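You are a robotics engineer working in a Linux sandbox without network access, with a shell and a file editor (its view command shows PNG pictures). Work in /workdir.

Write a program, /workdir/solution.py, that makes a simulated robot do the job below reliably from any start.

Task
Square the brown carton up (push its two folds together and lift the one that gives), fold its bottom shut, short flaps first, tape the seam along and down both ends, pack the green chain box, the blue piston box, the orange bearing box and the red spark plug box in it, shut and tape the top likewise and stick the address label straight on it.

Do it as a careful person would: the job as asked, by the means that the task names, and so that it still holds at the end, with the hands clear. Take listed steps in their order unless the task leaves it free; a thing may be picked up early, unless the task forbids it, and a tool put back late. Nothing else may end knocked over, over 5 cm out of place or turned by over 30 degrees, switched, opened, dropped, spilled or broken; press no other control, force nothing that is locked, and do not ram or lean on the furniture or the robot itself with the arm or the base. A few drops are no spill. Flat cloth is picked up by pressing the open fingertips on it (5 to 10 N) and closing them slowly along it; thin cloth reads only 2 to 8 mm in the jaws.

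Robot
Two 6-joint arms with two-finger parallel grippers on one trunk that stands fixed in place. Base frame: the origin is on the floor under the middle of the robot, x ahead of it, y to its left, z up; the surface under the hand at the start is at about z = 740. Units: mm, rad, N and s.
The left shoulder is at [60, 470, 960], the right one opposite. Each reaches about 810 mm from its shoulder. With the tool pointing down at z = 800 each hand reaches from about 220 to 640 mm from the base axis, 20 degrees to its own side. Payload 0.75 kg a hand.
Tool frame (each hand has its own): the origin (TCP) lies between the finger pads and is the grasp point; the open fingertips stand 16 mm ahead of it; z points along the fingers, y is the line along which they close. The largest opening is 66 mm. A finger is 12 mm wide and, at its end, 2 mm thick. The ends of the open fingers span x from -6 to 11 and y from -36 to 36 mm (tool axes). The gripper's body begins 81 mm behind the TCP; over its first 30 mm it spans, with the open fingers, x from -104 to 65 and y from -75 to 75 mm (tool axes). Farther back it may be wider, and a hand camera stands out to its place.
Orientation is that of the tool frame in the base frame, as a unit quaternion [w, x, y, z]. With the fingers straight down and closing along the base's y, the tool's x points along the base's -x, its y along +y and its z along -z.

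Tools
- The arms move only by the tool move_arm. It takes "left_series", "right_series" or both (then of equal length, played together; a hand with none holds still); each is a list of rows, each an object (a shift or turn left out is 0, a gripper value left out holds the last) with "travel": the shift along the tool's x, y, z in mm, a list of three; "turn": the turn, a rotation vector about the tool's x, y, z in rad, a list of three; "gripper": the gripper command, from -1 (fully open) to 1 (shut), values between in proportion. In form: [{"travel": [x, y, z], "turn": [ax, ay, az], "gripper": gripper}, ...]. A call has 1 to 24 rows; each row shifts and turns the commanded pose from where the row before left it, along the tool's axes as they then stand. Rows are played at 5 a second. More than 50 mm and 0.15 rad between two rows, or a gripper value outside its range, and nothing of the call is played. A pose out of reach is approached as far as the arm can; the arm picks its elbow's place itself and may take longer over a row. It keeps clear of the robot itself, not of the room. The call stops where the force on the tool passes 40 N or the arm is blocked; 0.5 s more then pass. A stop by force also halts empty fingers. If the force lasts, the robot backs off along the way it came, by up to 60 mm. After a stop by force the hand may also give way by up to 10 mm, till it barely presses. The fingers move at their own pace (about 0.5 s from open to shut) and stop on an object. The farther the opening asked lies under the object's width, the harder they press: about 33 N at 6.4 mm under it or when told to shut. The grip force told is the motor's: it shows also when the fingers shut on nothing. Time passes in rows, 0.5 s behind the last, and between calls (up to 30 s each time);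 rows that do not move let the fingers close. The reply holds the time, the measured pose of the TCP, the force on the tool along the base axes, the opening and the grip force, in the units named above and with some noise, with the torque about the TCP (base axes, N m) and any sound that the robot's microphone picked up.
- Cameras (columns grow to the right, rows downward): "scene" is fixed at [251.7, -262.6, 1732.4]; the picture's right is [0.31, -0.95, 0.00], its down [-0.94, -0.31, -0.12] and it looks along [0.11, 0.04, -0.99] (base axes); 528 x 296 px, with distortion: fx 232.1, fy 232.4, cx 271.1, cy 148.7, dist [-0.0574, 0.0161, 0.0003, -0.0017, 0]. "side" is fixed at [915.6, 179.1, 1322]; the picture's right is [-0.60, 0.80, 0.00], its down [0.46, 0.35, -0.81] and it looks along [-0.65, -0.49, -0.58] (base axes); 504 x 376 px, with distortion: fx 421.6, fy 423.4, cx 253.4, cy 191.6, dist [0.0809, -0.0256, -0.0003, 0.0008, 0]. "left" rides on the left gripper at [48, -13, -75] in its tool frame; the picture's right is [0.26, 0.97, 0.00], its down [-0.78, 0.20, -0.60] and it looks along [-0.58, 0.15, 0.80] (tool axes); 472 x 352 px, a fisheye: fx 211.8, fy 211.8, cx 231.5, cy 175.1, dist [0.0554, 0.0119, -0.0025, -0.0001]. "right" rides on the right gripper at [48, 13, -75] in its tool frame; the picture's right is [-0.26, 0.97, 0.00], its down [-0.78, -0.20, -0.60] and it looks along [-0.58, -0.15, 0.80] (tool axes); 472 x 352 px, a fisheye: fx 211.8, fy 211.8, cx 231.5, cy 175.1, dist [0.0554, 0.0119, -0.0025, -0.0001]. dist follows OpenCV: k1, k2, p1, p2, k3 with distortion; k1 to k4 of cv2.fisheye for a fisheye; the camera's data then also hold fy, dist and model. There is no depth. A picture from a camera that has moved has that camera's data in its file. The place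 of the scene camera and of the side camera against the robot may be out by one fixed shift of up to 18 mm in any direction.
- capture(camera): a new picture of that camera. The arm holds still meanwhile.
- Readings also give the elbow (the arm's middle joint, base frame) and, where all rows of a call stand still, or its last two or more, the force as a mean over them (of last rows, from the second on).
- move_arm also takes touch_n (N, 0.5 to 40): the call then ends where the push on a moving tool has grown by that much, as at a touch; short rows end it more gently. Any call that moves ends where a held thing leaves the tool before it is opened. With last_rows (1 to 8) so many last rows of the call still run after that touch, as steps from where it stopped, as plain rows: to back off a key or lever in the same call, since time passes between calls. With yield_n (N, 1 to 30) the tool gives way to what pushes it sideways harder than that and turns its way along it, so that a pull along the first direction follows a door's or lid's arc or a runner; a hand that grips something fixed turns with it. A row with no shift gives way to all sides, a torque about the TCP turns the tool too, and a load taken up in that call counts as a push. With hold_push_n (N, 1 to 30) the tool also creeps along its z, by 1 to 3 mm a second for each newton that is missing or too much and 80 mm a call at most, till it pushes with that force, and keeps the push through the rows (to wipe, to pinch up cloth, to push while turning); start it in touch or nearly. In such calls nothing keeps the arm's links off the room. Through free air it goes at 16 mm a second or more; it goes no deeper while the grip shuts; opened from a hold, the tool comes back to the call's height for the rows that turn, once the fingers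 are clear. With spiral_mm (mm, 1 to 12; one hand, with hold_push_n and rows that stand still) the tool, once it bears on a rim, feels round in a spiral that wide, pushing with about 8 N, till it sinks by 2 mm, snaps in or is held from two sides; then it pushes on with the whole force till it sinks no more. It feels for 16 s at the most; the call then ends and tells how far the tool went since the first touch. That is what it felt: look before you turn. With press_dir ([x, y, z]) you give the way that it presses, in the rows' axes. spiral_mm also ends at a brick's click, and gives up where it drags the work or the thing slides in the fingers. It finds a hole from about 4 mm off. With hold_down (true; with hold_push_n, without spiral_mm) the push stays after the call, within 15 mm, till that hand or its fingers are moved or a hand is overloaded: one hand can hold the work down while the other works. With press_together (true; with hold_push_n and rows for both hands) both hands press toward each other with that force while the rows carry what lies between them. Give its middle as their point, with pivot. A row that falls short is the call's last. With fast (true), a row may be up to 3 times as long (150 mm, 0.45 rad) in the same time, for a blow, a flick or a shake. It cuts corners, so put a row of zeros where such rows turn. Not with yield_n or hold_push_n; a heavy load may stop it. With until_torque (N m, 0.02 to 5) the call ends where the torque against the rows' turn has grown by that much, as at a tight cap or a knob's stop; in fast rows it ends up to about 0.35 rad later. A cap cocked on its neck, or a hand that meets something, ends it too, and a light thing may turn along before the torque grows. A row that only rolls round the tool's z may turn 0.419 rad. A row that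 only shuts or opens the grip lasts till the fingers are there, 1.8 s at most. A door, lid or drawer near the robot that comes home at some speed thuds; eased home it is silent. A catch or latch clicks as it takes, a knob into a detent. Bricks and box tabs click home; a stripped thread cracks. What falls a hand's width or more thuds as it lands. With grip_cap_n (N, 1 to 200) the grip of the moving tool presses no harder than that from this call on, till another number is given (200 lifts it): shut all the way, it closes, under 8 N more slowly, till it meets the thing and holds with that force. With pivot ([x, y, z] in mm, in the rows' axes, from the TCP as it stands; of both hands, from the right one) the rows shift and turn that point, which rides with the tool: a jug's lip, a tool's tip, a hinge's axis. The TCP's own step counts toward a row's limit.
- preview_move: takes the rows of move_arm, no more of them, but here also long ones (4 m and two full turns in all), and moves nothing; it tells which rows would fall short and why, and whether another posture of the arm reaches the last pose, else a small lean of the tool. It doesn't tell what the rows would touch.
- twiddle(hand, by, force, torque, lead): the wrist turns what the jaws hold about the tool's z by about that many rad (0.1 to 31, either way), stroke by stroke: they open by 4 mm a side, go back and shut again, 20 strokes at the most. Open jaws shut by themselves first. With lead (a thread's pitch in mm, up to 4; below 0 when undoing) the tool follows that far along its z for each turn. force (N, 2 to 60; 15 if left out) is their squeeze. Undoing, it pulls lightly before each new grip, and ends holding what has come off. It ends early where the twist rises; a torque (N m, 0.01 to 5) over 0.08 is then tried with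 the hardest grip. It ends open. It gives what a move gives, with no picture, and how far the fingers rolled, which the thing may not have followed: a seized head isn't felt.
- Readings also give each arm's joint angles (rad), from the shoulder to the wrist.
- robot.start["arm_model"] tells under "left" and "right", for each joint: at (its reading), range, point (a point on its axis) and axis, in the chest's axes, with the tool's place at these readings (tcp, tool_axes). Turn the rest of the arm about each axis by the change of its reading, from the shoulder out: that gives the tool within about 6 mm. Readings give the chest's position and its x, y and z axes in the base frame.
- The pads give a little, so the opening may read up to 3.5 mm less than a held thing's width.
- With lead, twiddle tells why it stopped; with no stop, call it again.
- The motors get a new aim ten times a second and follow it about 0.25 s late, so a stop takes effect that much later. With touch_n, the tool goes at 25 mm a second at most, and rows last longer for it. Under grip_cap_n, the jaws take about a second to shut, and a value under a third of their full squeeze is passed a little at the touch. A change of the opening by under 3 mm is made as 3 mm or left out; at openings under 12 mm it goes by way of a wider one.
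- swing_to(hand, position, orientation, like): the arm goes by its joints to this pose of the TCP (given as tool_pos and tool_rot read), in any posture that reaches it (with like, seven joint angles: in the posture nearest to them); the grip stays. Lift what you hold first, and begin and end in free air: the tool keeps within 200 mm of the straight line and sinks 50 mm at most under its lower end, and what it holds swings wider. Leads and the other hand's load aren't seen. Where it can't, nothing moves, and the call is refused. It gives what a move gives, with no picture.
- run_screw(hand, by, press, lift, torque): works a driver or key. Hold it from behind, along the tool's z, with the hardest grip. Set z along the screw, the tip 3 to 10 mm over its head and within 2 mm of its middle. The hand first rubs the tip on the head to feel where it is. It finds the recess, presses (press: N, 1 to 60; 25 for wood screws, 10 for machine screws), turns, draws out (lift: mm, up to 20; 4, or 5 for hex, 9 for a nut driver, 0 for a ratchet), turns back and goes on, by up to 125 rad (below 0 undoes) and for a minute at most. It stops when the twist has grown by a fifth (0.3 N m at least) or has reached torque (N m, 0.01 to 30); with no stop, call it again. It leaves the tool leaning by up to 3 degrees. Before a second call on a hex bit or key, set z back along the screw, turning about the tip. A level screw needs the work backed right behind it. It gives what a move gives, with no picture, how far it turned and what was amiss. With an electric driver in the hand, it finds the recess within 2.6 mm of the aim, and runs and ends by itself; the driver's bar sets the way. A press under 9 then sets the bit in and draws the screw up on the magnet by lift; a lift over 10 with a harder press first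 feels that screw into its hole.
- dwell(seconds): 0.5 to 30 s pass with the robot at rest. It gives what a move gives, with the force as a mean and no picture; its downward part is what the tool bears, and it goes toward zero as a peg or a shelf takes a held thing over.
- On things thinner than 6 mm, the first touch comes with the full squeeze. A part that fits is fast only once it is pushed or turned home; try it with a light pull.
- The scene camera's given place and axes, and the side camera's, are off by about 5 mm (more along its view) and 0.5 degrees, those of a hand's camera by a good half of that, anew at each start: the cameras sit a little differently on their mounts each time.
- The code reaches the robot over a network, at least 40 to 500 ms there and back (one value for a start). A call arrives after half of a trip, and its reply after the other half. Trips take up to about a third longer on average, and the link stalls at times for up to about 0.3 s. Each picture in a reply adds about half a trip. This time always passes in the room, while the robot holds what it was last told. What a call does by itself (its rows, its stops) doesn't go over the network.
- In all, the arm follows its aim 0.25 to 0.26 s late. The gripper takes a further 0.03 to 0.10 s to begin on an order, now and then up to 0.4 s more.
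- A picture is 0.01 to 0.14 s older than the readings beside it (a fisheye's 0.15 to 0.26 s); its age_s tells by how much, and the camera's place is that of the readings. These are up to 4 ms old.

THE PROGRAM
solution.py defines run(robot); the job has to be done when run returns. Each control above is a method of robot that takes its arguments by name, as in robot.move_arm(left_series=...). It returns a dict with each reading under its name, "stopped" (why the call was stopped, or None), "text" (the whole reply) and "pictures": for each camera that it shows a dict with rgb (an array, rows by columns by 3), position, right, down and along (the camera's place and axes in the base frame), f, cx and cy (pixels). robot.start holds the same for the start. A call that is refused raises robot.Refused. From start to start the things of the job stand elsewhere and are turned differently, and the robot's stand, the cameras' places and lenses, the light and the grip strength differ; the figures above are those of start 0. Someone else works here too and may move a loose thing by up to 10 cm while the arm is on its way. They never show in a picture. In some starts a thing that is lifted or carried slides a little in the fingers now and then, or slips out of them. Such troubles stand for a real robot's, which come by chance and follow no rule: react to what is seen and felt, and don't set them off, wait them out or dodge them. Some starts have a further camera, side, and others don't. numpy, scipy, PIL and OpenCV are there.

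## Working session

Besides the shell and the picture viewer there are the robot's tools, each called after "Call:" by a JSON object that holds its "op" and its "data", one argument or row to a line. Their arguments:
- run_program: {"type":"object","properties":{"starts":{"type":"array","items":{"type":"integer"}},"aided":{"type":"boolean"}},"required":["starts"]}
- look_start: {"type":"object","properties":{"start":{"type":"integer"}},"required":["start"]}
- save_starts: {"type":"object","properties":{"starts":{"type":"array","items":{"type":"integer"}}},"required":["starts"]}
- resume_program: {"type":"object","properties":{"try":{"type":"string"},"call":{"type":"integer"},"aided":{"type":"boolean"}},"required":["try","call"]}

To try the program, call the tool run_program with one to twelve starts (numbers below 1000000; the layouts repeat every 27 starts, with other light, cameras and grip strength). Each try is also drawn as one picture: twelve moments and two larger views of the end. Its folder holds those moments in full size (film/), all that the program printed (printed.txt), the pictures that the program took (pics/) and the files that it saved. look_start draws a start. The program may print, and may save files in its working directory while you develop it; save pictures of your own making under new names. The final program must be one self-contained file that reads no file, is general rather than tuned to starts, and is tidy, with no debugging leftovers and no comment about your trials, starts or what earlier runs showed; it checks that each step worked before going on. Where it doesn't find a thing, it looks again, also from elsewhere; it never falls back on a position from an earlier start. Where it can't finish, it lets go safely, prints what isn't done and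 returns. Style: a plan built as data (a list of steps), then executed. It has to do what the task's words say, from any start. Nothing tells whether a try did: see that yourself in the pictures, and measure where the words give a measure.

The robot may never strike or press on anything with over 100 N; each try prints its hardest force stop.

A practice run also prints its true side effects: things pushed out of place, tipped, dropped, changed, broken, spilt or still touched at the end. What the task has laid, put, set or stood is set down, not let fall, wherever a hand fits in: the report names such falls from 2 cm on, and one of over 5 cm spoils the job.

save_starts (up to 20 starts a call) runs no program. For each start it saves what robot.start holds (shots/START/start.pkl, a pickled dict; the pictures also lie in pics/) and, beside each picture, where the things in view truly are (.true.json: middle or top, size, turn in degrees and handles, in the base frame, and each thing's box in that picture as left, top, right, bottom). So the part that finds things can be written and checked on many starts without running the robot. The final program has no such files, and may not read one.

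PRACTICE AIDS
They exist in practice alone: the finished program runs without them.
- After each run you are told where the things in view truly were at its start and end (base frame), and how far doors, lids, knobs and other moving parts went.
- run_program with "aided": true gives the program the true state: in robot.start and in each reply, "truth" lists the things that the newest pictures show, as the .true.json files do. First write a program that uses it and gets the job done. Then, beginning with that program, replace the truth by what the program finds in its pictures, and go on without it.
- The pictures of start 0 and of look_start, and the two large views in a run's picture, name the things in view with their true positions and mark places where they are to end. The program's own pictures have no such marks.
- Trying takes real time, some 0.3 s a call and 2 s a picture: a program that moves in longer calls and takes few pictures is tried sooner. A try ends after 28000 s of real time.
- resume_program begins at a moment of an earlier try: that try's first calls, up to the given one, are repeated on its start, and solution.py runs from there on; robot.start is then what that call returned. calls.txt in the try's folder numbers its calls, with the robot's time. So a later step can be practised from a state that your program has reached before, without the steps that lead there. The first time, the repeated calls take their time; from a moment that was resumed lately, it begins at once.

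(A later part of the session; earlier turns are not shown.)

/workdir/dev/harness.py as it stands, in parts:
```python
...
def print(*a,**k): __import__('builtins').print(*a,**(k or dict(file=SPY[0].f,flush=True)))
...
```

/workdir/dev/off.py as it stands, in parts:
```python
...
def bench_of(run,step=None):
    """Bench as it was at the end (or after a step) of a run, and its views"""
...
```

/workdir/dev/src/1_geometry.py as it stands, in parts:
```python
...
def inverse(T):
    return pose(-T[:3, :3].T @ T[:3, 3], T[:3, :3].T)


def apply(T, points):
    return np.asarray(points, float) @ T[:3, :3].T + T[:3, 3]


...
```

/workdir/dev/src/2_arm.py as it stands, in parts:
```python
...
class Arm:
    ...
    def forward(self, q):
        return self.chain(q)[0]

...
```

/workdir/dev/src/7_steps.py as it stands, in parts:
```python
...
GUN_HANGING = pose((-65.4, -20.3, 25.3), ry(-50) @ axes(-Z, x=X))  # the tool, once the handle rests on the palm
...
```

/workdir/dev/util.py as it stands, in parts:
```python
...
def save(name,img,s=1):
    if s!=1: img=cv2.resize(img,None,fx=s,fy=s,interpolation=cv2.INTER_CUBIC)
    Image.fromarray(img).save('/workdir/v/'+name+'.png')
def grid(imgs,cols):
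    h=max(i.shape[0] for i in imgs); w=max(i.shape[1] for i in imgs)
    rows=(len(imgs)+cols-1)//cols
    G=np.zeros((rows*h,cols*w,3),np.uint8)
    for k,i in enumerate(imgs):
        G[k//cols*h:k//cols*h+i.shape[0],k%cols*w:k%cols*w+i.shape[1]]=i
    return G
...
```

View /workdir/v/a.png

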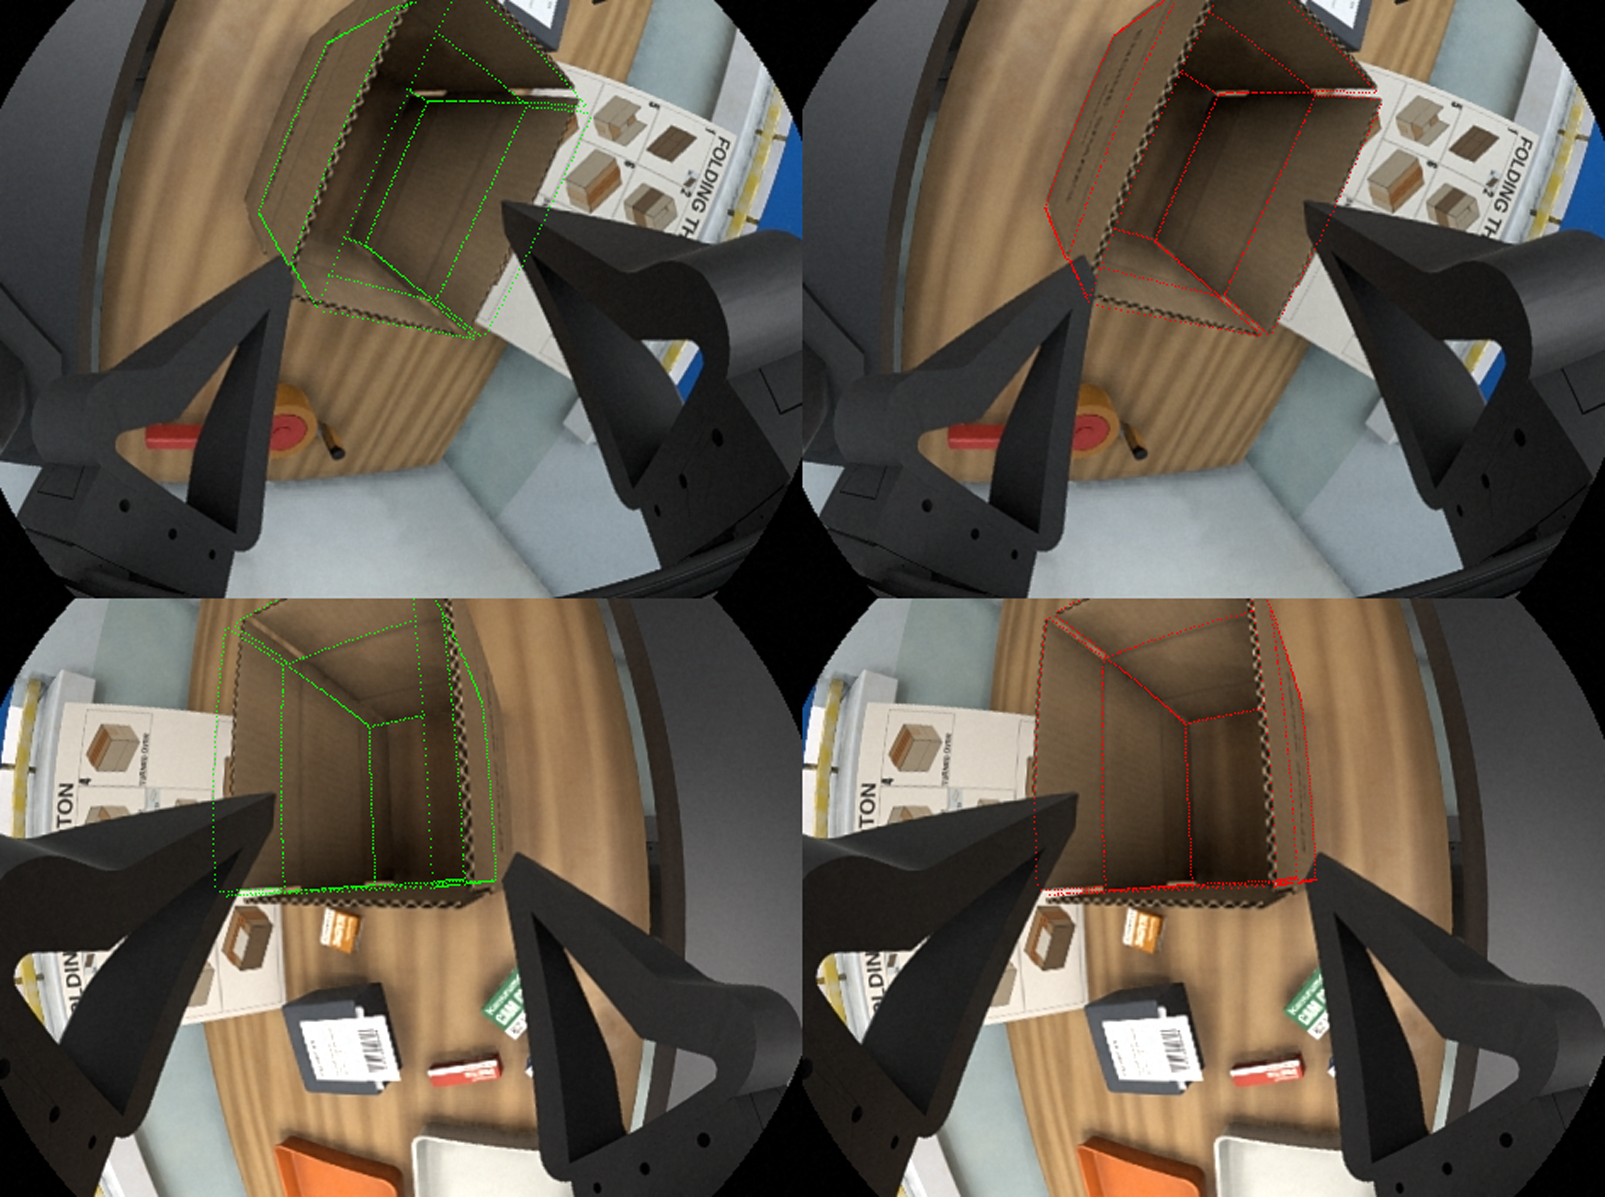

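```bash
cd /workdir; for s in 57 60 67; do echo "=========== $s"; grep -v '^#' runs/065_start$s/log.txt | grep -v 'resume\|find .* True' | awk '/^   T#/{if(p ~ /^   T#/) next} {print; p=$0}' | sed 's/| inside.*//' | cut -c1-150 | sed -n '5,42p'; done
```

```text
=========== 57
== bring the flat carton within reach (2 min)
   T#42 pic20 BB:0 BT:0 BW:178 FB:0 FT:0 LB:0 LT:0 LW:2 | carton [422, -116, 742] y-95.0 t0 
== square the carton up (3 min)
   locate [ 536. -187.  787.] y-97 shear 39 short 0 long 0 k0.44 1.3s err [ 1. -1.  0.] -0.2
   T#55 pic22 BB:0 BT:0 BW:142 FB:0 LB:0 LT:0 LW:37 RB:0 RW:37 | carton [422, -115, 742] y-97.0 t0 
== stand it on its top flaps (4 min)
   locate [ 367. -208.  740.] y-92 shear 43 short 0 long 0 k0.53 1.7s err [-1. -0.  0.] 0.0
   T#69 pic25 BB:0 BW:137 FB:0 FT:1 LB:0 LT:-1 LW:42 RB:-1 RW:42 | carton [321, -153, 861] y-92.0 t90 
== bend it past square (5 min)
   locate [ 397. -156.  740.] y-93 shear 90 short 0 long 0 k0.50 1.5s err [ 1. -1.  0.] -1.1
   T#82 pic28 BB:0 BW:91 FB:0 FT:0 LB:-1 LT:0 LW:89 RB:0 RW:89 | carton [324, -151, 861] y-92.0 t90 
== carry it to the work place (6 min)
   locate [ 396. -115.  740.] y149 shear 85 short 0 long 0 k0.53 0.6s err [ 1. -3.  0.] -1.3
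   T#93 pic31 BB:0 BW:97 FB:0 FT:0 LB:-1 LT:0 LW:82 RB:0 RW:82 | carton [352, -170, 861] y-30.0 t90 
== spread the bottom long flaps (6 min)
   locate [ 392. -115.  740.] y148 shear 85 short 0 long -40 k0.58 1.1s err [-1. -1.  0.] -1.5
   T#101 pic34 BB:-41 BW:96 FB:-38 FT:1 LB:-1 LT:0 LW:83 RB:0 RW:83 | carton [350, -172, 861] y-30.0 t90 
== fold the bottom short flaps (7 min)
   locate [ 393. -107.  740.] y150 shear 88 short 20 long -40 k0.31 0.7s err [-63.  48.   0.] -32.2
   T#111 pic37 BB:-41 BW:111 FB:-38 FT:1 LB:0 LT:0 LW:68 RB:1 RW:68 | carton [418, -216, 861] y2.0 t90 
   locate [ 427. -154.  740.] y-178 shear 88 short 80 long -40 k0.41 1.9s err [  9. -10.   0.] 0.2
   T#111 pic37 BB:-41 BW:111 FB:-38 FT:1 LB:0 LT:0 LW:68 RB:1 RW:68 | carton [418, -216, 861] y2.0 t90 
   locate [ 418. -144.  740.] y-178 shear 88 short 20 long -40 k0.41 1.2s err [-0.  0.  0.] -0.0
   T#114 pic39 BB:-41 BT:0 BW:111 FB:-38 LB:0 LT:0 LW:68 RB:1 RW:68 | carton [418, -216, 861] y2.0 t90 
!! TROUBLE Trouble('the short flaps did not stay down') ['fold_short_flaps:require(bench.carton.short > 70, "the short flaps ']
   T#115 pic40 BB:-41 BT:0 BW:111 FB:-38 LB:0 LT:0 LW:68 RB:1 RW:68 | carton [418, -216, 861] y2.0 t90 
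Could not fold the bottom short flaps: the short flaps did not stay down.
   locate [ 425. -144.  740.] y-179 shear 88 short 20 long -40 k0.39 0.3s err [ 6. -0.  0.] -0.6
   T#123 pic43 BB:-41 BW:111 FB:-38 FT:1 LB:0 LT:0 LW:68 RB:1 RW:68 | carton [418, -216, 861] y2.0 t90 
== fold the bottom short flaps (8 min)
!! TROUBLE Trouble('there is no room or reach to fold the flaps') ['fold_short_flaps:stroke(bench, TUCKING, long=False)', 'stroke:bench.travel(ways(le
   T#124 pic44 BB:-41 BW:111 FB:-38 FT:1 LB:0 LT:0 LW:68 RB:1 RW:68 | carton [418, -216, 861] y2.0 t90 
Could not fold the bottom short flaps: there is no room or reach to fold the flaps.
   locate [ 426. -150.  740.] y178 shear 88 short 20 long -40 k0.37 0.2s err [ 2. -6.  0.] -4.4
   T#131 pic47 BB:-41 BW:111 FB:-38 FT:1 LB:0 LT:0 LW:68 RB:1 RW:68 | carton [418, -216, 861] y2.0 t90 
== fold the bottom short flaps (8 min)
!! TROUBLE Trouble('there is no room or reach to fold the flaps') ['fold_short_flaps:stroke(bench, TUCKING, long=False)', 'stroke:bench.travel(ways(le
   T#132 pic48 BB:-41 BW:111 FB:-38 FT:1 LB:0 LT:0 LW:68 RB:1 RW:68 | carton [418, -216, 861] y2.0 t90 
=========== 60
== bring the flat carton within reach (2 min)
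   T#43 pic19 BB:0 BT:0 BW:178 FB:0 FT:0 LB:0 LT:0 LW:2 RB:0 | carton [401, -174, 742] y-92.0 t0 
== square the carton up (3 min)
   locate [ 509. -237.  787.] y-91 shear 39 short 0 long 0 k0.41 0.9s err [-11.  -0.   0.] 0.7
   T#56 pic21 BB:0 BT:0 BW:142 FB:0 LB:0 LT:0 LW:37 RB:0 RW:37 | carton [400, -178, 742] y-92.0 t0 
== stand it on its top flaps (4 min)
   locate [ 369. -207.  740.] y-93 shear 43 short 0 long 0 k0.51 1.1s err [-9.  1.  0.] 0.5
   T#70 pic24 BB:0 BW:138 FB:0 FT:1 LB:0 LT:-1 LW:41 RB:-1 RW:41 | carton [332, -153, 861] y-93.0 t90 
== bend it past square (4 min)
   locate [ 398. -156.  740.] y-94 shear 90 short 0 long 0 k0.45 1.3s err [-8.  4.  0.] -1.3
   T#83 pic27 BB:0 BW:92 FB:0 FT:0 LB:-1 LT:-1 LW:87 RB:0 RW:87 | carton [334, -154, 861] y-93.0 t90 
== carry it to the work place (5 min)
   locate [ 394. -120.  740.] y150 shear 85 short 0 long 0 k0.47 0.8s err [-5. -2.  0.] 0.7
   T#94 pic30 BB:0 BW:96 FB:0 FT:0 LB:-1 LT:-1 LW:83 RB:0 RW:83 | carton [358, -177, 861] y-31.0 t90 
== spread the bottom long flaps (6 min)
   locate [ 389. -121.  740.] y149 shear 85 short 0 long -40 k0.56 1.1s err [-8.  2.  0.] -0.3
   T#102 pic33 BB:-44 BW:95 FB:-36 FT:1 LB:-1 LT:-1 LW:84 RB:0 RW:84 | carton [355, -181, 861] y-31.0 t90 
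== fold the bottom short flaps (6 min)
   locate [ 384. -118.  740.] y148 shear 88 short 90 long -40 k0.59 0.9s err [-7.  1.  0.] 0.1
   T#112 pic36 BB:-44 BW:92 FB:-36 FT:0 LB:81 LT:-1 LW:87 RB:86 RW:87 | carton [351, -178, 861] y-32.0 t90 
== fold the bottom long flaps (7 min)
   locate [417. -98. 740.] y142 shear 90 short 90 long 35 k0.41 0.9s err [ -8. -25.   0.] 8.6
   T#122 pic39 BB:44 BW:92 FB:-5 FT:0 LB:83 LT:-1 LW:87 RB:88 RW:87 | carton [380, -130, 861] y-47.0 t90 
== take the tape gun for the bottom (8 min)
   T#130 pic42 BB:44 BW:92 FB:-5 LB:83 LT:-1 LW:87 RB:88 RW:87 | carton [380, -130, 861] y-47.0 t90 
== tape the bottom seam (8 min)
      steer x-124 z27 model 33 seen -70 k0.06 seam -15.0 7.5
!! TROUBLE Trouble("the tape gun's roller is not to be seen") ['tape_seam:bench.move({right: rolling(steer(bench), HOVER)})', 'steer:require(scores.ma
   T#139 pic44 BB:39 BW:92 FB:-14 FT:0 LB:129 LT:-1 LW:87 RB:88 | carton [383, -120, 861] y-37.0 t90 
Could not tape the bottom seam: the tape gun's roller is not to be seen.
   locate [415. -63. 740.] y139 shear 90 short 90 long 90 k0.41 0.1s err [-7.  0.  0.] -0.6
   T#147 pic46 BB:33 BW:92 FB:-14 LB:81 LT:-1 LW:87 RB:88 RW:87 | carton [375, -118, 861] y-40.0 t90 
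== take the tape gun for the bottom (9 min)
   T#148 pic47 BB:33 BW:92 FB:-14 LB:81 LT:-1 LW:87 RB:88 RW:87 | carton [375, -118, 861] y-40.0 t90 
== tape the bottom seam (9 min)
      steer x-128 z28 model 1 seen 19 k0.00 seam -3.0 -1.5
!! TROUBLE Trouble("the tape gun's roller is not to be seen") ['tape_seam:bench.move({right: rolling(steer(bench), HOVER)})', 'steer:require(scores.ma
   T#155 pic49 BB:44 BT:-3 BW:92 FB:-13 LB:87 LT:-1 LW:87 RB:88 | carton [364, -152, 861] y-31.0 t90 
=========== 67
== bring the flat carton within reach (2 min)
   T#43 pic19 BB:0 BT:0 BW:178 FB:0 FT:0 LB:0 LT:0 LW:2 | carton [357, -196, 742] y-79.0 t0 
== square the carton up (3 min)
   locate [ 488. -229.  787.] y-77 shear 39 short 0 long 0 k0.41 0.8s err [-2. -2.  0.] 0.6
   T#56 pic21 BB:0 BT:0 BW:141 FB:0 LB:0 LT:0 LW:38 RB:0 RW:38 | carton [359, -199, 742] y-78.0 t0 
== stand it on its top flaps (4 min)
   locate [ 380. -198.  740.] y-91 shear 43 short 0 long 0 k0.49 1.1s err [1. 2. 0.] -0.5
   T#70 pic24 BB:-2 BW:140 FB:0 FT:1 LB:0 LT:-1 LW:39 RB:0 RW:39 | carton [330, -147, 861] y-90.0 t90 
== bend it past square (4 min)
   locate [ 410. -143.  740.] y-91 shear 90 short 0 long 0 k0.45 1.0s err [2. 2. 0.] -1.1
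   T#83 pic27 BB:-1 BW:92 FB:-1 FT:1 LB:0 LT:1 LW:87 RB:0 RW:87 | carton [336, -144, 861] y-90.0 t90 
== carry it to the work place (5 min)
   locate [ 398. -117.  740.] y149 shear 85 short 0 long 0 k0.47 0.7s err [ 5. -0.  0.] -1.1
   T#94 pic30 BB:-1 BW:96 FB:0 FT:0 LB:0 LT:1 LW:83 RB:0 RW:83 | carton [351, -175, 861] y-30.0 t90 
== spread the bottom long flaps (6 min)
   locate [ 395. -117.  740.] y149 shear 85 short 0 long -40 k0.56 1.4s err [2. 1. 0.] 0.1
   T#102 pic33 BB:-41 BW:95 FB:-36 FT:1 LB:0 LT:1 LW:84 RB:0 RW:84 | carton [350, -177, 861] y-31.0 t90 
== fold the bottom short flaps (6 min)
   locate [ 391. -115.  740.] y149 shear 88 short 90 long -40 k0.65 1.0s err [2. 2. 0.] 0.2
   T#112 pic36 BB:-41 BW:92 FB:-36 FT:0 LB:83 LT:1 LW:87 RB:88 RW:87 | carton [350, -178, 861] y-31.0 t90 
== fold the bottom long flaps (7 min)
   locate [ 394. -115.  740.] y147 shear 90 short 90 long 45 k0.49 0.8s err [ 5. -1.  0.] 0.7
   T#122 pic39 BB:47 BT:0 BW:92 FB:46 FT:0 LB:88 LT:1 LW:87 RB:88 | carton [349, -174, 861] y-34.0 t90 
== take the tape gun for the bottom (8 min)
   T#130 pic42 BB:47 BT:0 BW:92 FB:46 LB:88 LT:1 LW:87 RB:88 | carton [349, -174, 861] y-34.0 t90 
== tape the bottom seam (8 min)
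      steer x-128 z29 model -2 seen 19 k0.01 seam 3.0 0.0
!! TROUBLE Trouble("the tape gun's roller is not to be seen") ['tape_seam:bench.move({right: rolling(steer(bench), HOVER)})', 'steer:require(scores.ma
   T#139 pic44 BB:90 BW:92 FB:90 FT:4 LB:90 LT:1 LW:87 RB:90 | carton [347, -178, 861] y-34.0 t90 
Could not tape the bottom seam: the tape gun's roller is not to be seen.
   locate [ 413. -112.  740.] y148 shear 90 short 90 long 90 k0.34 0.1s err [22.  5.  0.] 0.6
   T#147 pic46 BB:53 BW:92 FB:53 LB:88 LT:1 LW:87 RB:88 RW:87 | carton [352, -178, 861] y-33.0 t90 
   locate [453. -53. 740.] y147 shear 90 short 90 long 90 k0.47 1.1s err [62. 65.  0.] -0.3
   T#147 pic46 BB:53 BW:92 FB:53 LB:88 LT:1 LW:87 RB:88 RW:87 | carton [352, -178, 861] y-33.0 t90 
   locate [456. -67. 740.] y146 shear 90 short 90 long 90 k0.43 0.1s err [64. 51.  0.] -0.6
   T#149 pic47 BB:53 BT:1 BW:92 FB:53 LB:88 LT:1 LW:87 RB:88 | carton [352, -178, 861] y-33.0 t90 
== take the tape gun for the bottom (10 min)
   T#150 pic48 BB:53 BT:1 BW:92 FB:53 LB:88 LT:1 LW:87 RB:88 | carton [352, -178, 861] y-33.0 t90 
```

```bash
cd /workdir; sed -n '/== fold the bottom short/,/locate/p' runs/065_start57/log.txt | head -8 | cut -c1-200; sed -n '/== fold the bottom long/,/locate/p' runs/065_start60/log.txt | head -8| cut -c1-200;  sed -n '/== fold the bottom long/,/locate/p' runs/065_start67/log.txt | head -8| cut -c1-200; sed -n '/== tape the bottom/,/TROUBLE/p' runs/065_start67/log.txt | head -8| cut -c1-200; sed -n '/== square the/,/TROUBLE/p' runs/065_start74/log.txt | head -12| cut -c1-200; cd dev; cat > /tmp/a.py <<'E'
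from off import *
ims=[]
for r,n in (('065_start67',138),('065_start60',154)):
    b=bench_of(r); P=[p for p in b.d['pics'] if p['cam']=='left' and p['n']<=n][-1]; ims.append(P['pic']['rgb'])
    P=[p for p in b.d['pics'] if p['n']>P['n']][0]; ims.append(P['pic']['rgb'])
util.save('a',util.grid(ims,2),1.5)
E
./py /tmp/a.py
```

```text
== fold the bottom short flaps (7 min)
#104 235s L [ 311  -55 1023] e[ 4 -2 -6] w0.0 R [ 500 -183 1009] e[-2  2  0] w0.0
#105 239s L [ 286  -46 1002] e[ 5 -2 -6] w0.0 R [ 501 -184 1009] e[-1  1  1] w0.0
#106 245s L [326 -84 879] e[-1 -6 11] p[-4  3 -3] w0.0 R [ 467 -166  865] e[ 10 -14  -3] p[ 4 -3 -3] w0.0
#107 246s L [320 -82 879] e[-2 -8 14] p[-4  3 -2] w0.0 R [ 473 -169  862] e[ 10 -13  -2] p[ 4 -3 -2] w0.0
#108 250s L [ 339  -85 1000] e[  4  -1 -11] w0.0 R [ 447 -143 1009] e[-2  2 -2] w0.0
#109 254s L [ 371  -51 1063] e[ 1 -4 -7] w65.8 R [ 317 -174 1058] e[ 0 -1  0] w65.6
   locate [ 393. -107.  740.] y150 shear 88 short 20 long -40 k0.31 0.7s err [-63.  48.   0.] -32.2
== fold the bottom long flaps (7 min)
#115 237s L [ 411  -31 1025] e[1 0 1] w0.0 R [ 302 -241  993] e[ 0 -1  1] w0.0
#116 242s L [ 448   -6 1000] e[2 0 2] w0.0 R [ 300 -247  988] e[-1 -1  2] w0.0
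#117 246s L [468  10 990] e[ 1 -1  3] w0.0 R [ 300 -247  987] e[-1 -1  1] w0.0
#118 251s L [ 393 -104  903] e[ -3   0 -12] p[ 0  0 -9] w0.0 R [ 366 -135  904] e[ -6  -3 -10] p[ 0  0 -9] w0.0
#119 254s L [ 439  -36 1005] e[ 2  1 -7] w0.0 R [ 331 -198 1011] e[ 0  0 -1] w0.0
#120 256s L [ 339  -63 1067] e[ 2  0 -3] w65.9 R [ 325 -161 1068] e[-1 -1 -2] w65.9
   locate [417. -98. 740.] y142 shear 90 short 90 long 35 k0.41 0.9s err [ -8. -25.   0.] 8.6
== fold the bottom long flaps (7 min)
#115 274s L [ 414  -29 1025] e[ 0 -1  1] w0.0 R [ 312 -238  994] e[0 2 2] w0.0
#116 280s L [450  -4 996] e[ 0 -2 -2] w0.0 R [ 311 -244  989] e[0 1 2] w0.0
#117 284s L [472  14 983] e[ 1 -1 -4] w0.0 R [ 311 -245  988] e[0 1 2] w0.0
#118 289s L [407 -99 919] e[5 2 4] p[ 0  0 -9] w0.0 R [ 381 -132  914] e[ 2 -3 -1] p[ 0  0 -9] w0.0
#119 292s L [ 444  -33 1006] e[ 1  0 -6] w0.0 R [ 339 -195 1012] e[0 2 0] w0.0
#120 295s L [ 345  -62 1066] e[ 1  0 -4] w66.0 R [ 332 -157 1068] e[-1 -1 -2] w66.0
   locate [ 394. -115.  740.] y147 shear 90 short 90 long 45 k0.49 0.8s err [ 5. -1.  0.] 0.7
== tape the bottom seam (8 min)
#132 321s L [338 -76 996] e[ 3  0 -2] w66.0
#133 323s L [337 -76 933] e[2 0 0] p[  0   0 -10] w65.3
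#134 325s L [335 -79 923] e[-1 -3  7] p[  0   0 -18] w50.1
#135 330s R [ 537 -451 1069] e[ 1 -1  1] w21.6
#136 336s R [ 570 -232 1117] e[ 0 -1  1] w21.6
#137 338s R [ 567 -212 1121] e[0 0 1] w21.6
      steer x-128 z29 model -2 seen 19 k0.01 seam 3.0 0.0
== square the carton up (4 min)
#60 130s L [441 -58 782] e[-2 -5  3] w66.0 R [ 527 -411  781] e[1 4 2] w66.0
#61 132s L [440 -56 742] e[-3 -2  3] p[ 0  0 -4] w65.5 R [ 526 -411  741] e[0 4 3] p[ 0  0 -4] w66.0
#62 133s L [450 -66 743] e[ 4 -1  3] w66.0 R [ 524 -403  742] e[ 1  1 -3] w66.0
#63 135s L [449 -66 743] e[ 3 -1  3] p[  4 -19  -2] w66.0 R [ 524 -401  742] e[ 1  3 -3] p[-4 19  0] w66.0
#64 137s L [448 -65 742] e[2 0 2] p[  4 -19  -2] w66.0 R [ 524 -399  774] e[ 2  2 -3] p[-4 19  0] w66.0
#65 140s L [448 -65 743] e[3 0 2] p[  3 -12  -2] w66.0 R [ 520 -392  820] e[  4 -20  -3] p[-3 12  0] w66.0
#66 142s L [464 -58 747] e[0 0 0] w66.0 R [ 524 -377  866] e[0 0 0] w66.0 stopped in row 10 (right hand): the arm was blocked (hand on something outside); the commanded pose is now the measured one
!! TROUBLE Trouble('a move ended early (stopped in row 10 (right hand): the arm was blocked (hand on something outside); the commanded pose is now the measured one)') ['square_up:bench.move(dict(zip(b
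== square the carton up (5 min)
#86 184s L [435 -46 783] e[-3 -3  4] w66.0 R [ 508 -407  780] e[1 1 1] w66.0
#87 186s L [434 -45 743] e[-3 -2  4] p[ 0  0 -4] w66.0 R [ 505 -407  741] e[-2  0  3] p[ 0  0 -4] w64.8
```

View /workdir/v/a.png

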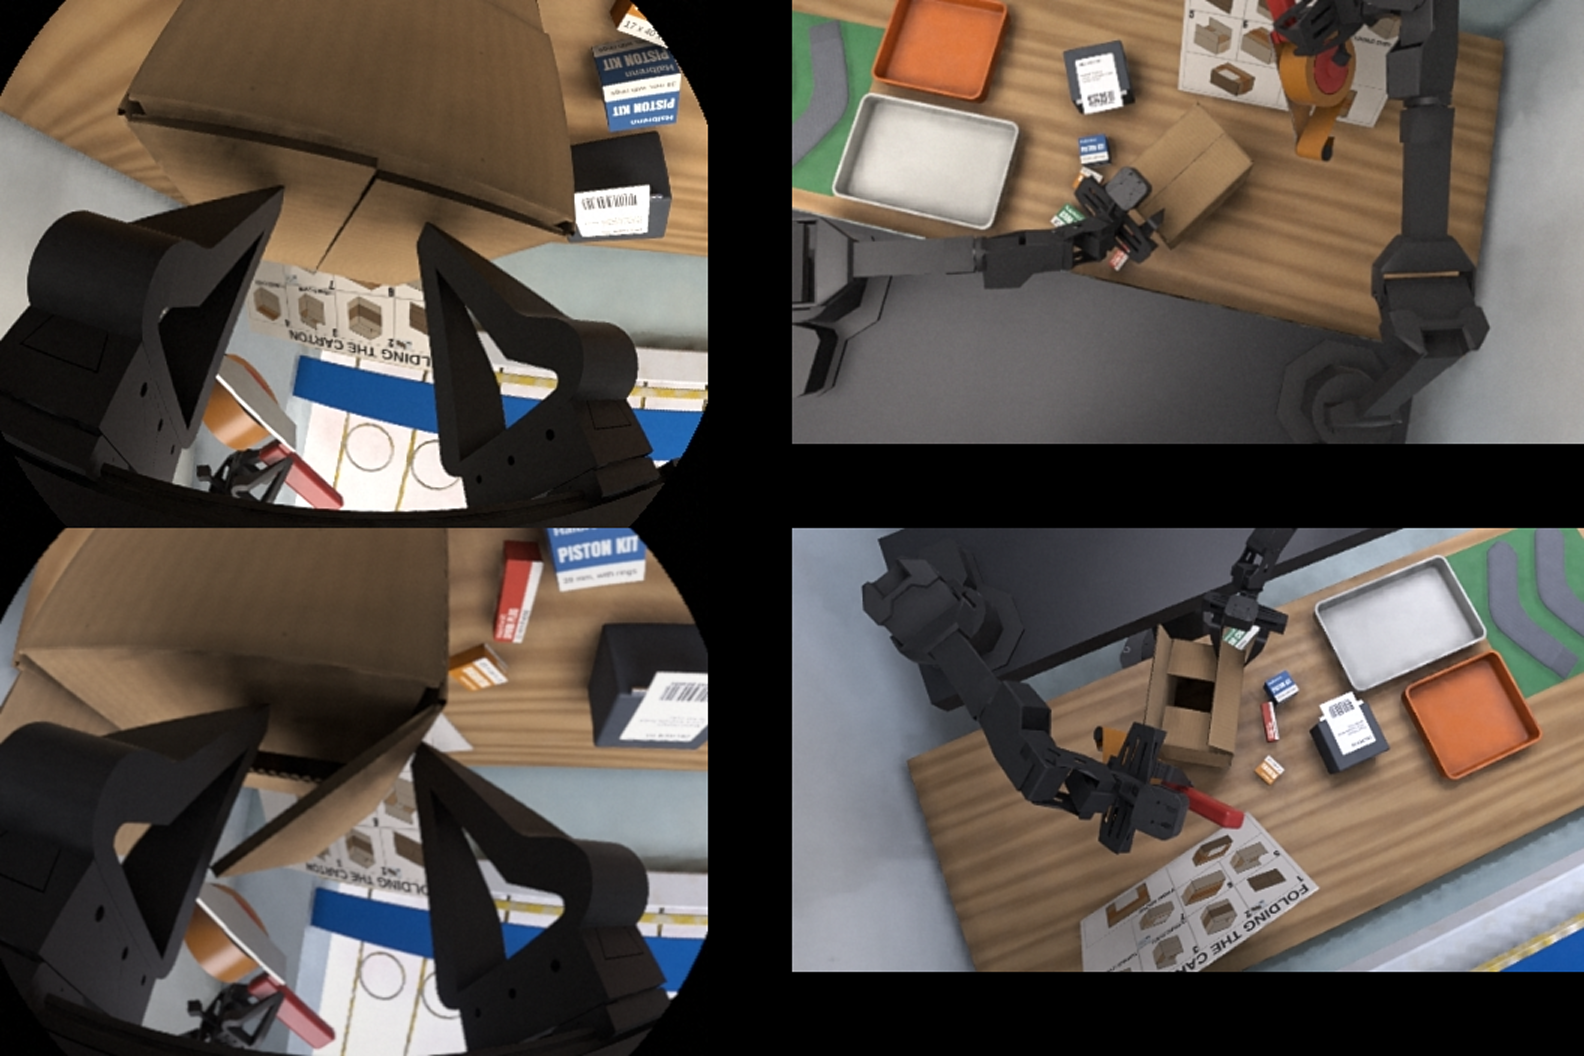

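```bash
cd /workdir/dev; cat > /tmp/a.py <<'E'
from off import *
ims=[]
for r,n in (('065_start67',139),('065_start60',155),('064_start19',None)):
    b=bench_of(r); P=[p for p in b.d['pics'] if 'red tape gun' in p['truth'] and ('tape' in p['step'])]
    for p in P[:5]:
        g=p['truth']['red tape gun']; q=p['q']['right']; T=b.right.forward(q+b.right.zero); G=T@inverse(GUN_HANGING)
        print(r,p['n'],p['cam'],p['step'][:9],'tcp',T[:3,3].round(),'true c',g['centre'],'tilt',g['tilt'],'handle in tool',apply(inverse(T),g['handles'][0]),'centre in tool',apply(inverse(T),g['centre']),'model',apply(inverse(GUN_HANGING),(0,0,29)))
E
./py /tmp/a.py; grep -A12 '== take the tape' /workdir/runs/065_start67/log.txt | head -12 | cut -c1-200;  grep -A6 '== tape the' /workdir/runs/064_start19/log.txt | head -14 | cut -c1-200
```

```text
065_start67 126 right take the  tcp [ 411. -611.  901.] true c [454.0, -592.0, 769.0] tilt 0 handle in tool [-49.3   8.3 131.4] centre in tool [ 44.9  -6.7 132.4] model [ 44.9 -20.3  47.7]
065_start67 130 scene take the  tcp [ 405. -616. 1044.] true c [450.0, -591.0, 1043.0] tilt 2 handle in tool [-43.6   2.6  -1.6] centre in tool [ 49.4 -14.5   1.6] model [ 44.9 -20.3  47.7]
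065_start67 138 left tape the  tcp [ 564. -222. 1133.] true c [552.0, -263.0, 1097.0] tilt 44 handle in tool [-41.8  -3.6  -4.4] centre in tool [ 52.2 -20.2  -0.6] model [ 44.9 -20.3  47.7]
065_start67 139 scene tape the  tcp [ 564. -222. 1133.] true c [553.0, -263.0, 1097.0] tilt 44 handle in tool [-41.8  -3.6  -4.4] centre in tool [ 51.7 -21.   -0.4] model [ 44.9 -20.3  47.7]
065_start67 140 side tape the  tcp [ 564. -222. 1133.] true c [553.0, -263.0, 1097.0] tilt 44 handle in tool [-41.8  -3.6  -4.4] centre in tool [ 51.7 -21.   -0.4] model [ 44.9 -20.3  47.7]
065_start60 126 right take the  tcp [ 379. -583.  896.] true c [431.0, -567.0, 769.0] tilt 0 handle in tool [-39.4   9.8 126.8] centre in tool [ 53.9  -3.4 127.2] model [ 44.9 -20.3  47.7]
065_start60 130 scene take the  tcp [ 373. -588. 1043.] true c [427.0, -566.0, 1043.0] tilt 2 handle in tool [-36.8   3.   -3.9] centre in tool [ 57.1 -13.   -0. ] model [ 44.9 -20.3  47.7]
065_start60 138 left tape the  tcp [ 576. -221. 1131.] true c [564.0, -263.0, 1095.0] tilt 44 handle in tool [-43.  -7.  -6.] centre in tool [ 51.2 -23.7  -1.4] model [ 44.9 -20.3  47.7]
065_start60 139 scene tape the  tcp [ 576. -221. 1131.] true c [564.0, -263.0, 1095.0] tilt 44 handle in tool [-43.  -7.  -6.] centre in tool [ 51.2 -23.7  -1.4] model [ 44.9 -20.3  47.7]
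065_start60 140 side tape the  tcp [ 576. -221. 1131.] true c [564.0, -263.0, 1095.0] tilt 44 handle in tool [-43.  -7.  -6.] centre in tool [ 51.2 -23.7  -1.4] model [ 44.9 -20.3  47.7]
064_start19 121 left tape the  tcp [ 483. -169. 1162.] true c [492.0, -182.0, 1097.0] tilt 90 handle in tool [-14.5   1.7 -24.5] centre in tool [ 45.6 -15.6  46.3] model [ 44.9 -20.3  47.7]
064_start19 123 left tape the  tcp [ 477. -181. 1130.] true c [485.0, -194.0, 1066.0] tilt 90 handle in tool [-15.3   2.1 -26.1] centre in tool [ 45.5 -14.9  45.3] model [ 44.9 -20.3  47.7]
064_start19 126 left tape the  tcp [ 480. -179. 1130.] true c [488.0, -192.0, 1066.0] tilt 89 handle in tool [-15.2   2.3 -25.8] centre in tool [ 45.8 -14.4  45.5] model [ 44.9 -20.3  47.7]
064_start19 129 left tape the  tcp [ 482. -173. 1130.] true c [490.0, -186.0, 1066.0] tilt 89 handle in tool [-15.6   1.6 -26. ] centre in tool [ 45.3 -15.2  45.3] model [ 44.9 -20.3  47.7]
064_start19 132 left tape the  tcp [ 464. -145. 1152.] true c [472.0, -159.0, 1087.0] tilt 89 handle in tool [-14.5   1.3 -24.1] centre in tool [ 46.2 -15.1  46.1] model [ 44.9 -20.3  47.7]
== take the tape gun for the bottom (8 min)
#125 303s R [ 411 -611  885] e[2 5 2] w66.0
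   find tape gun True 1.47 [ 451. -590.] 12 err [-2.7  2.4] 0.4
#127 307s R [ 409 -613  754] e[5 5 1] w66.0
#128 309s R [ 409 -613  754] e[4 5 1] w21.6
#129 314s R [ 405 -616 1028] e[ 1  2 -5] w21.6
   T#130 pic42 BB:47 BT:0 BW:92 FB:46 LB:88 LT:1 LW:87 RB:88 | carton [349, -174, 861] y-34.0 t90 | inside [389, -115, 906] y-34.0 tNone | gun [450, -591, 1043] y12.0 t2
   -> resume at 131
== tape the bottom seam (8 min)
#132 321s L [338 -76 996] e[ 3  0 -2] w66.0
#133 323s L [337 -76 933] e[2 0 0] p[  0   0 -10] w65.3
#134 325s L [335 -79 923] e[-1 -3  7] p[  0   0 -18] w50.1
== tape the bottom seam (0 min)
#115 285s L [344 -66 996] e[ 1  0 -2] w66.0
#116 287s L [345 -65 932] e[ 2  1 -1] p[  0   0 -10] w65.4
#117 289s L [342 -68 921] e[-1 -2  5] p[  0   0 -18] w50.4
#118 295s R [ 460 -363 1094] e[ 1 -3 -3] w21.9
#119 300s R [ 472 -217 1174] e[ 1 -5 -4] w21.9
#120 303s R [ 489 -161 1150] e[ 1 -5  2] w21.9
```

```bash
cd /workdir; sed -n '/== bring the flat/,$p' runs/065_start74/log.txt | grep -v '^!!\|^Could\|resume' | sed 's/| inside.*//' | cut -c1-140 | head -60; sed -n '/== square the/,/locate/p' runs/065_start57/log.txt | cut -c1-140;  sed -n '/== fold the bottom short/,/locate/p' runs/065_start6[07]/log.txt | cut -c1-140
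```

```text
== bring the flat carton within reach (2 min)
#33 69s L [ 472 -130  877] e[ 4 -1  4] w66.0 R [ 429 -271  898] e[0 3 1] w66.0
#34 70s L [ 472 -130  877] e[ 4 -1  4] w66.0 R [ 429 -271  898] e[0 3 1] w66.0
   find flat carton True 0.78 [ 530. -174.] -94 err [4.7 2.8] 0.3
#37 78s L [ 321  328 1023] e[ 1 -2 -1] w66.0 R [ 524 -271  787] e[1 3 4] w66.0
#38 80s R [ 525 -271  751] e[1 3 3] p[ 0  0 -8] w65.8
#39 82s R [ 502 -263  751] e[ 10 -10   3] p[ 0  0 -8] w65.5
#40 84s R [ 491 -253  794] e[ 0  0 -4] w66.0
#41 88s L [ 418 -132  875] e[3 1 2] w66.0 R [ 431 -291  903] e[1 1 0] w66.0
   find flat carton True 0.76 [ 498. -168.] -91 err [6.1 4. ] -1.5
#44 96s L [ 321  327 1023] e[ 1 -3 -1] w66.0 R [ 498 -266  785] e[1 2 2] w66.0
#45 98s R [ 499 -266  750] e[1 2 2] p[ 0  0 -8] w65.8
#46 100s R [ 510 -256  751] e[ 4 -9  3] p[ 0  0 -8] w66.0
#47 102s R [ 505 -249  792] e[-1 -2 -6] w66.0
#48 106s L [ 425 -128  877] e[4 0 4] w66.0 R [ 436 -284  902] e[ 0  2 -1] w66.0
   find flat carton True 0.71 [ 490. -167.] -81 err [ 3.8 -2.1] 0.0
#51 112s L [ 321  326 1023] e[ 1 -3 -1] w66.0 R [ 507 -264  785] e[1 2 2] w66.0
#52 114s R [ 507 -263  751] e[1 2 3] p[ 0  0 -8] w66.0
#53 116s R [ 498 -264  751] e[8 1 3] p[ 0  0 -8] w65.3
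#54 118s R [ 489 -266  793] e[ 0 -1 -5] w66.0
#55 122s L [ 414 -133  876] e[4 2 3] w66.0 R [ 424 -292  902] e[0 2 0] w66.0
   find flat carton True 0.71 [ 469. -166.] -77 err [-0.1  2.7] 0.9
   T#58 pic23 BB:0 BT:0 BW:178 FB:0 FT:0 LB:0 LT:0 LW:2 | carton [469, -169, 742] y-78.0 t0 
== square the carton up (4 min)
#60 130s L [441 -58 782] e[-2 -5  3] w66.0 R [ 527 -411  781] e[1 4 2] w66.0
#61 132s L [440 -56 742] e[-3 -2  3] p[ 0  0 -4] w65.5 R [ 526 -411  741] e[0 4 3] p[ 0  0 -4] w66.0
#62 133s L [450 -66 743] e[ 4 -1  3] w66.0 R [ 524 -403  742] e[ 1  1 -3] w66.0
#63 135s L [449 -66 743] e[ 3 -1  3] p[  4 -19  -2] w66.0 R [ 524 -401  742] e[ 1  3 -3] p[-4 19  0] w66.0
#64 137s L [448 -65 742] e[2 0 2] p[  4 -19  -2] w66.0 R [ 524 -399  774] e[ 2  2 -3] p[-4 19  0] w66.0
#65 140s L [448 -65 743] e[3 0 2] p[  3 -12  -2] w66.0 R [ 520 -392  820] e[  4 -20  -3] p[-3 12  0] w66.0
#66 142s L [464 -58 747] e[0 0 0] w66.0 R [ 524 -377  866] e[0 0 0] w66.0 stopped in row 10 (right hand): the arm was blocked (hand on somet
   T#67 pic24 BB:0 BT:0 BW:178 FB:0 FT:0 LB:0 LT:0 LW:2 | carton [478, -155, 781] y-79.0 t21 
#69 144s L [463 -58 746] e[0 0 0] w66.0 R [ 523 -377  866] e[0 0 0] w66.0
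#70 145s L [463 -58 746] e[0 0 0] w66.0 R [ 523 -377  866] e[0 0 0] w66.0
#71 147s L [463 -57 826] e[ -1   1 -10] w66.0
#72 148s R [ 523 -376  949] e[-1  0 -7] w66.0
#73 154s L [ 319  326 1025] e[-1 -4  1] w66.0 R [ 320 -333 1023] e[ 0 -3 -1] w66.0
== bring the flat carton within reach (5 min)
#74 158s L [ 408 -132  877] e[3 1 4] w66.0 R [ 393 -272  899] e[ 1 -3  2] w66.0
   find flat carton True 0.73 [ 479. -156.] -79 err [ 1.4 -0.7] 1.5
#77 166s L [ 318  327 1025] e[-2 -3  1] w66.0 R [ 499 -254  784] e[-1  0  1] w66.0
#78 168s R [ 500 -254  751] e[1 0 3] p[ 0  0 -8] w65.8
#79 170s R [ 487 -258  751] e[ 8 -4  3] p[ 0  0 -8] w65.3
#80 172s R [ 477 -257  791] e[-2 -3 -7] w66.0
#81 176s L [ 406 -124  876] e[4 3 3] w66.0 R [ 404 -291  895] e[ 0 -1 -1] w66.0
   find flat carton True 0.63 [ 459. -157.] -79 err [1.2 2.2] 0.9
   T#84 pic30 BB:0 BT:0 BW:178 FB:0 FT:0 LB:0 LT:0 LW:2 | carton [458, -159, 742] y-80.0 t0 
== square the carton up (5 min)
#86 184s L [435 -46 783] e[-3 -3  4] w66.0 R [ 508 -407  780] e[1 1 1] w66.0
#87 186s L [434 -45 743] e[-3 -2  4] p[ 0  0 -4] w66.0 R [ 505 -407  741] e[-2  0  3] p[ 0  0 -4] w64.8
#88 187s L [443 -54 745] e[3 1 4] w66.0 R [ 506 -397  742] e[ 0 -1 -3] w66.0
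#89 189s L [440 -59 747] e[ 0 -4  6] p[  4 -20  -2] w66.0 R [ 505 -392  742] e[ 0  5 -3] p[-4 20  0] w66.0
#90 191s L [440 -59 748] e[ 0 -4  7] p[  4 -20  -2] w66.0 R [ 504 -390  771] e[ 0  3 -6] p[-4 20  0] w66.0
#91 194s L [439 -58 748] e[ 0 -3  6] p[  2 -12  -2] w66.0 R [ 502 -381  820] e[  3 -17  -3] p[-2 12  0] w66.0
#92 196s L [445 -55 749] e[0 0 0] w66.0 R [ 505 -368  863] e[0 0 0] w66.0 stopped in row 11 (right hand): the arm was blocked (hand on somet
   T#93 pic31 BB:0 BT:0 BW:178 FB:0 FT:0 LB:0 LT:0 LW:2 | carton [460, -146, 778] y-80.0 t21 
#95 198s L [445 -54 748] e[ 0  1 -1] w66.0 R [ 504 -369  863] e[ 0 -1  0] w66.0
#96 199s L [445 -54 748] e[ 0  1 -1] w66.0 R [ 504 -369  863] e[ 0 -1  0] w66.0
#97 201s L [444 -54 826] e[ -1   1 -13] w66.0
#98 203s R [ 503 -369  947] e[-1  0 -5] w66.0
== square the carton up (3 min)
#44 108s L [437  -7 781] e[ 0 -2  3] w66.0 R [ 394 -369  780] e[1 4 1] w66.0
#45 110s L [438  -5 745] e[ 2 -1  7] p[ 0  0 -4] w66.0 R [ 392 -369  744] e[-1  4  5] p[ 0  0 -4] w66.0
#46 112s L [444 -11 745] e[9 5 2] w66.0 R [ 394 -356  746] e[-1  5 -1] w66.0
#47 114s L [439 -16 746] e[4 0 2] p[ -2 -20  -2] w66.0 R [ 394 -354  748] e[0 7 1] p[ 2 20  0] w66.0
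#48 116s L [438 -17 746] e[ 3 -1  2] p[ -2 -20  -2] w66.0 R [ 395 -350  779] e[0 8 0] p[ 2 20  0] w66.0
#49 118s L [438 -16 745] e[3 0 1] p[ -1 -12  -2] w66.0 R [ 401 -328  830] e[2 1 5] p[ 1 12  0] w66.0
#50 123s L [441 -17 750] e[6 0 5] p[-1 -5 -1] w66.0 R [ 415 -215  887] e[ 3  7 12] p[1 5 0] w65.6
#51 126s L [441 -17 751] e[6 0 5] w66.0 R [ 399 -307  873] e[-1  4 -1] w66.0
#52 127s L [441  20 798] e[ 1 -3 -8] w66.0 R [ 397 -340  924] e[0 1 0] w66.0
#53 131s L [354 -85 928] e[  5   1 -13] w66.0 R [ 322 -239  943] e[-1  1  2] w66.0
   locate [ 536. -187.  787.] y-97 shear 39 short 0 long 0 k0.44 1.3s err [ 1. -1.  0.] -0.2
== fold the bottom short flaps (6 min)
#105 211s L [ 307  -61 1025] e[ 2 -1 -4] w0.0 R [ 499 -191 1007] e[-1  0 -1] w0.0
#106 215s L [ 280  -50 1005] e[ 2  0 -3] w0.0 R [ 500 -191 1007] e[ 0  0 -1] w0.0
#107 221s L [329 -85 872] e[ 5 -1  3] p[-4  3 -3] w0.0 R [ 458 -164  866] e[ 3 -6 -2] p[ 4 -3 -3] w0.0
#108 222s L [327 -81 871] e[ 8 -1  7] p[-4  3 -2] w0.0 R [ 459 -162  865] e[ 0 -1  1] p[ 4 -3 -2] w0.0
#109 225s L [ 334  -92 1005] e[ 1 -1 -7] w0.0 R [ 446 -151 1008] e[ 1  0 -3] w0.0
#110 229s L [ 369  -54 1065] e[ 1 -2 -5] w65.9 R [ 314 -180 1058] e[-1 -2  0] w65.9
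   locate [ 384. -118.  740.] y148 shear 88 short 90 long -40 k0.59 0.9s err [-7.  1.  0.] 0.1
== fold the bottom short flaps (6 min)
#105 245s L [ 311  -58 1025] e[ 2 -1 -4] w0.0 R [ 504 -185 1008] e[-2  2  0] w0.0
#106 249s L [ 286  -48 1006] e[ 3  0 -2] w0.0 R [ 505 -185 1009] e[-1  2  1] w0.0
#107 255s L [335 -83 876] e[ 6 -3  7] p[-4  3 -3] w0.0 R [ 465 -159  868] e[ 4 -5  0] p[ 4 -3 -3] w0.0
#108 256s L [333 -81 875] e[ 9 -4 10] p[-5  3 -2] w0.0 R [ 466 -157  866] e[1 1 2] p[ 5 -3 -2] w0.0
#109 260s L [ 341  -88 1008] e[ 3 -1 -3] w0.0 R [ 452 -144 1009] e[ 1  4 -2] w0.0
#110 264s L [ 374  -52 1067] e[ 1 -3 -3] w66.0 R [ 321 -174 1057] e[2 1 0] w66.0
   locate [ 391. -115.  740.] y149 shear 88 short 90 long -40 k0.65 1.0s err [2. 2. 0.] 0.2
```

```bash
cd /workdir; for d in runs/065_start{55,60,67} $(grep -l '== square the' runs/0[45]*/log.txt | xargs -n1 dirname); do echo $d; sed -n '/== square the/,/locate/p' $d/log.txt | sed -n '3p;5p;6p;7p' | sed 's/ p\[[^]]*\]//g; s/ w[0-9.]*//g' | cut -c1-140; done 2>/dev/null | head -70
```

```text
runs/065_start55
#46 91s L [394 -43 740] e[0 2 1] R [ 419 -413  743] e[0 2 5]
#48 94s L [399 -57 741] e[4 0 3] R [ 419 -400  747] e[0 4 0]
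#49 97s L [399 -57 741] e[4 0 3] R [ 419 -394  780] e[1 6 1]
#50 99s L [399 -56 741] e[4 1 2] R [ 419 -369  830] e[3 2 5]
runs/065_start60
#46 91s L [393 -60 744] e[1 2 6] R [ 384 -430  741] e[1 4 2]
#48 94s L [392 -77 745] e[ 0 -2  2] R [ 383 -415  745] e[0 7 0]
#49 97s L [391 -77 745] e[-1 -3  2] R [ 383 -412  777] e[-1  8  1]
#50 99s L [391 -78 746] e[-1 -3  2] R [ 386 -388  827] e[2 1 4]
runs/065_start67
#46 108s L [331 -85 748] e[ 2 -2  9] R [ 412 -444  743] e[2 2 5]
#48 112s L [334 -95 747] e[2 0 1] R [ 409 -429  747] e[2 6 0]
#49 114s L [334 -96 748] e[ 2 -1  2] R [ 408 -424  778] e[ 1  7 -1]
#50 117s L [334 -96 748] e[ 2 -1  1] R [ 405 -402  826] e[4 0 1]
runs/050_start13
#51 90s L [342 -94 744] e[0 1 5] R [ 373 -461  745] e[3 3 6]
#53 93s L [ 306 -133  754] e[-36 -26   7] R [ 367 -422  756] e[-2 30  4]
#54 95s L [ 306 -134  755] e[-36 -26   7] R [ 362 -418  784] e[-6 31 -1]
#55 98s L [ 319 -127  756] e[-23 -21   8] R [ 366 -401  833] e[-1 19  2]
runs/050_start19
#29 65s L [405  36 744] e[ 1 -1  6] R [ 404 -330  745] e[1 4 6]
#31 69s L [369 -14 757] e[-35 -39  10] R [ 392 -286  756] e[-12  36   3]
#32 72s L [369 -15 758] e[-34 -39  10] R [ 394 -282  788] e[-9 37  3]
#33 74s L [382  -6 758] e[-21 -31  10] R [ 395 -267  833] e[-8 22  2]
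runs/050_start3
#36 73s L [454  -9 742] e[-1 -1  4] R [ 402 -370  743] e[1 6 4]
#38 76s L [397 -73 755] e[-56 -51  10] R [ 397 -329  754] e[-5 35  3]
#39 78s L [397 -73 756] e[-56 -52  10] R [ 398 -325  786] e[-5 36  3]
#40 81s L [418 -56 753] e[-35 -35   7] R [ 403 -310  830] e[-4 22  1]
runs/051_start19
#29 65s L [405  36 744] e[ 1 -1  6] R [ 404 -330  745] e[1 4 6]
#31 69s L [404  24 744] e[ 0 -1  2] R [ 405 -318  749] e[2 4 0]
#32 72s L [403  23 744] e[ 0 -1  1] R [ 405 -314  780] e[1 6 0]
#33 74s L [404  23 744] e[ 0 -2  1] R [ 406 -289  831] e[2 0 4]
```

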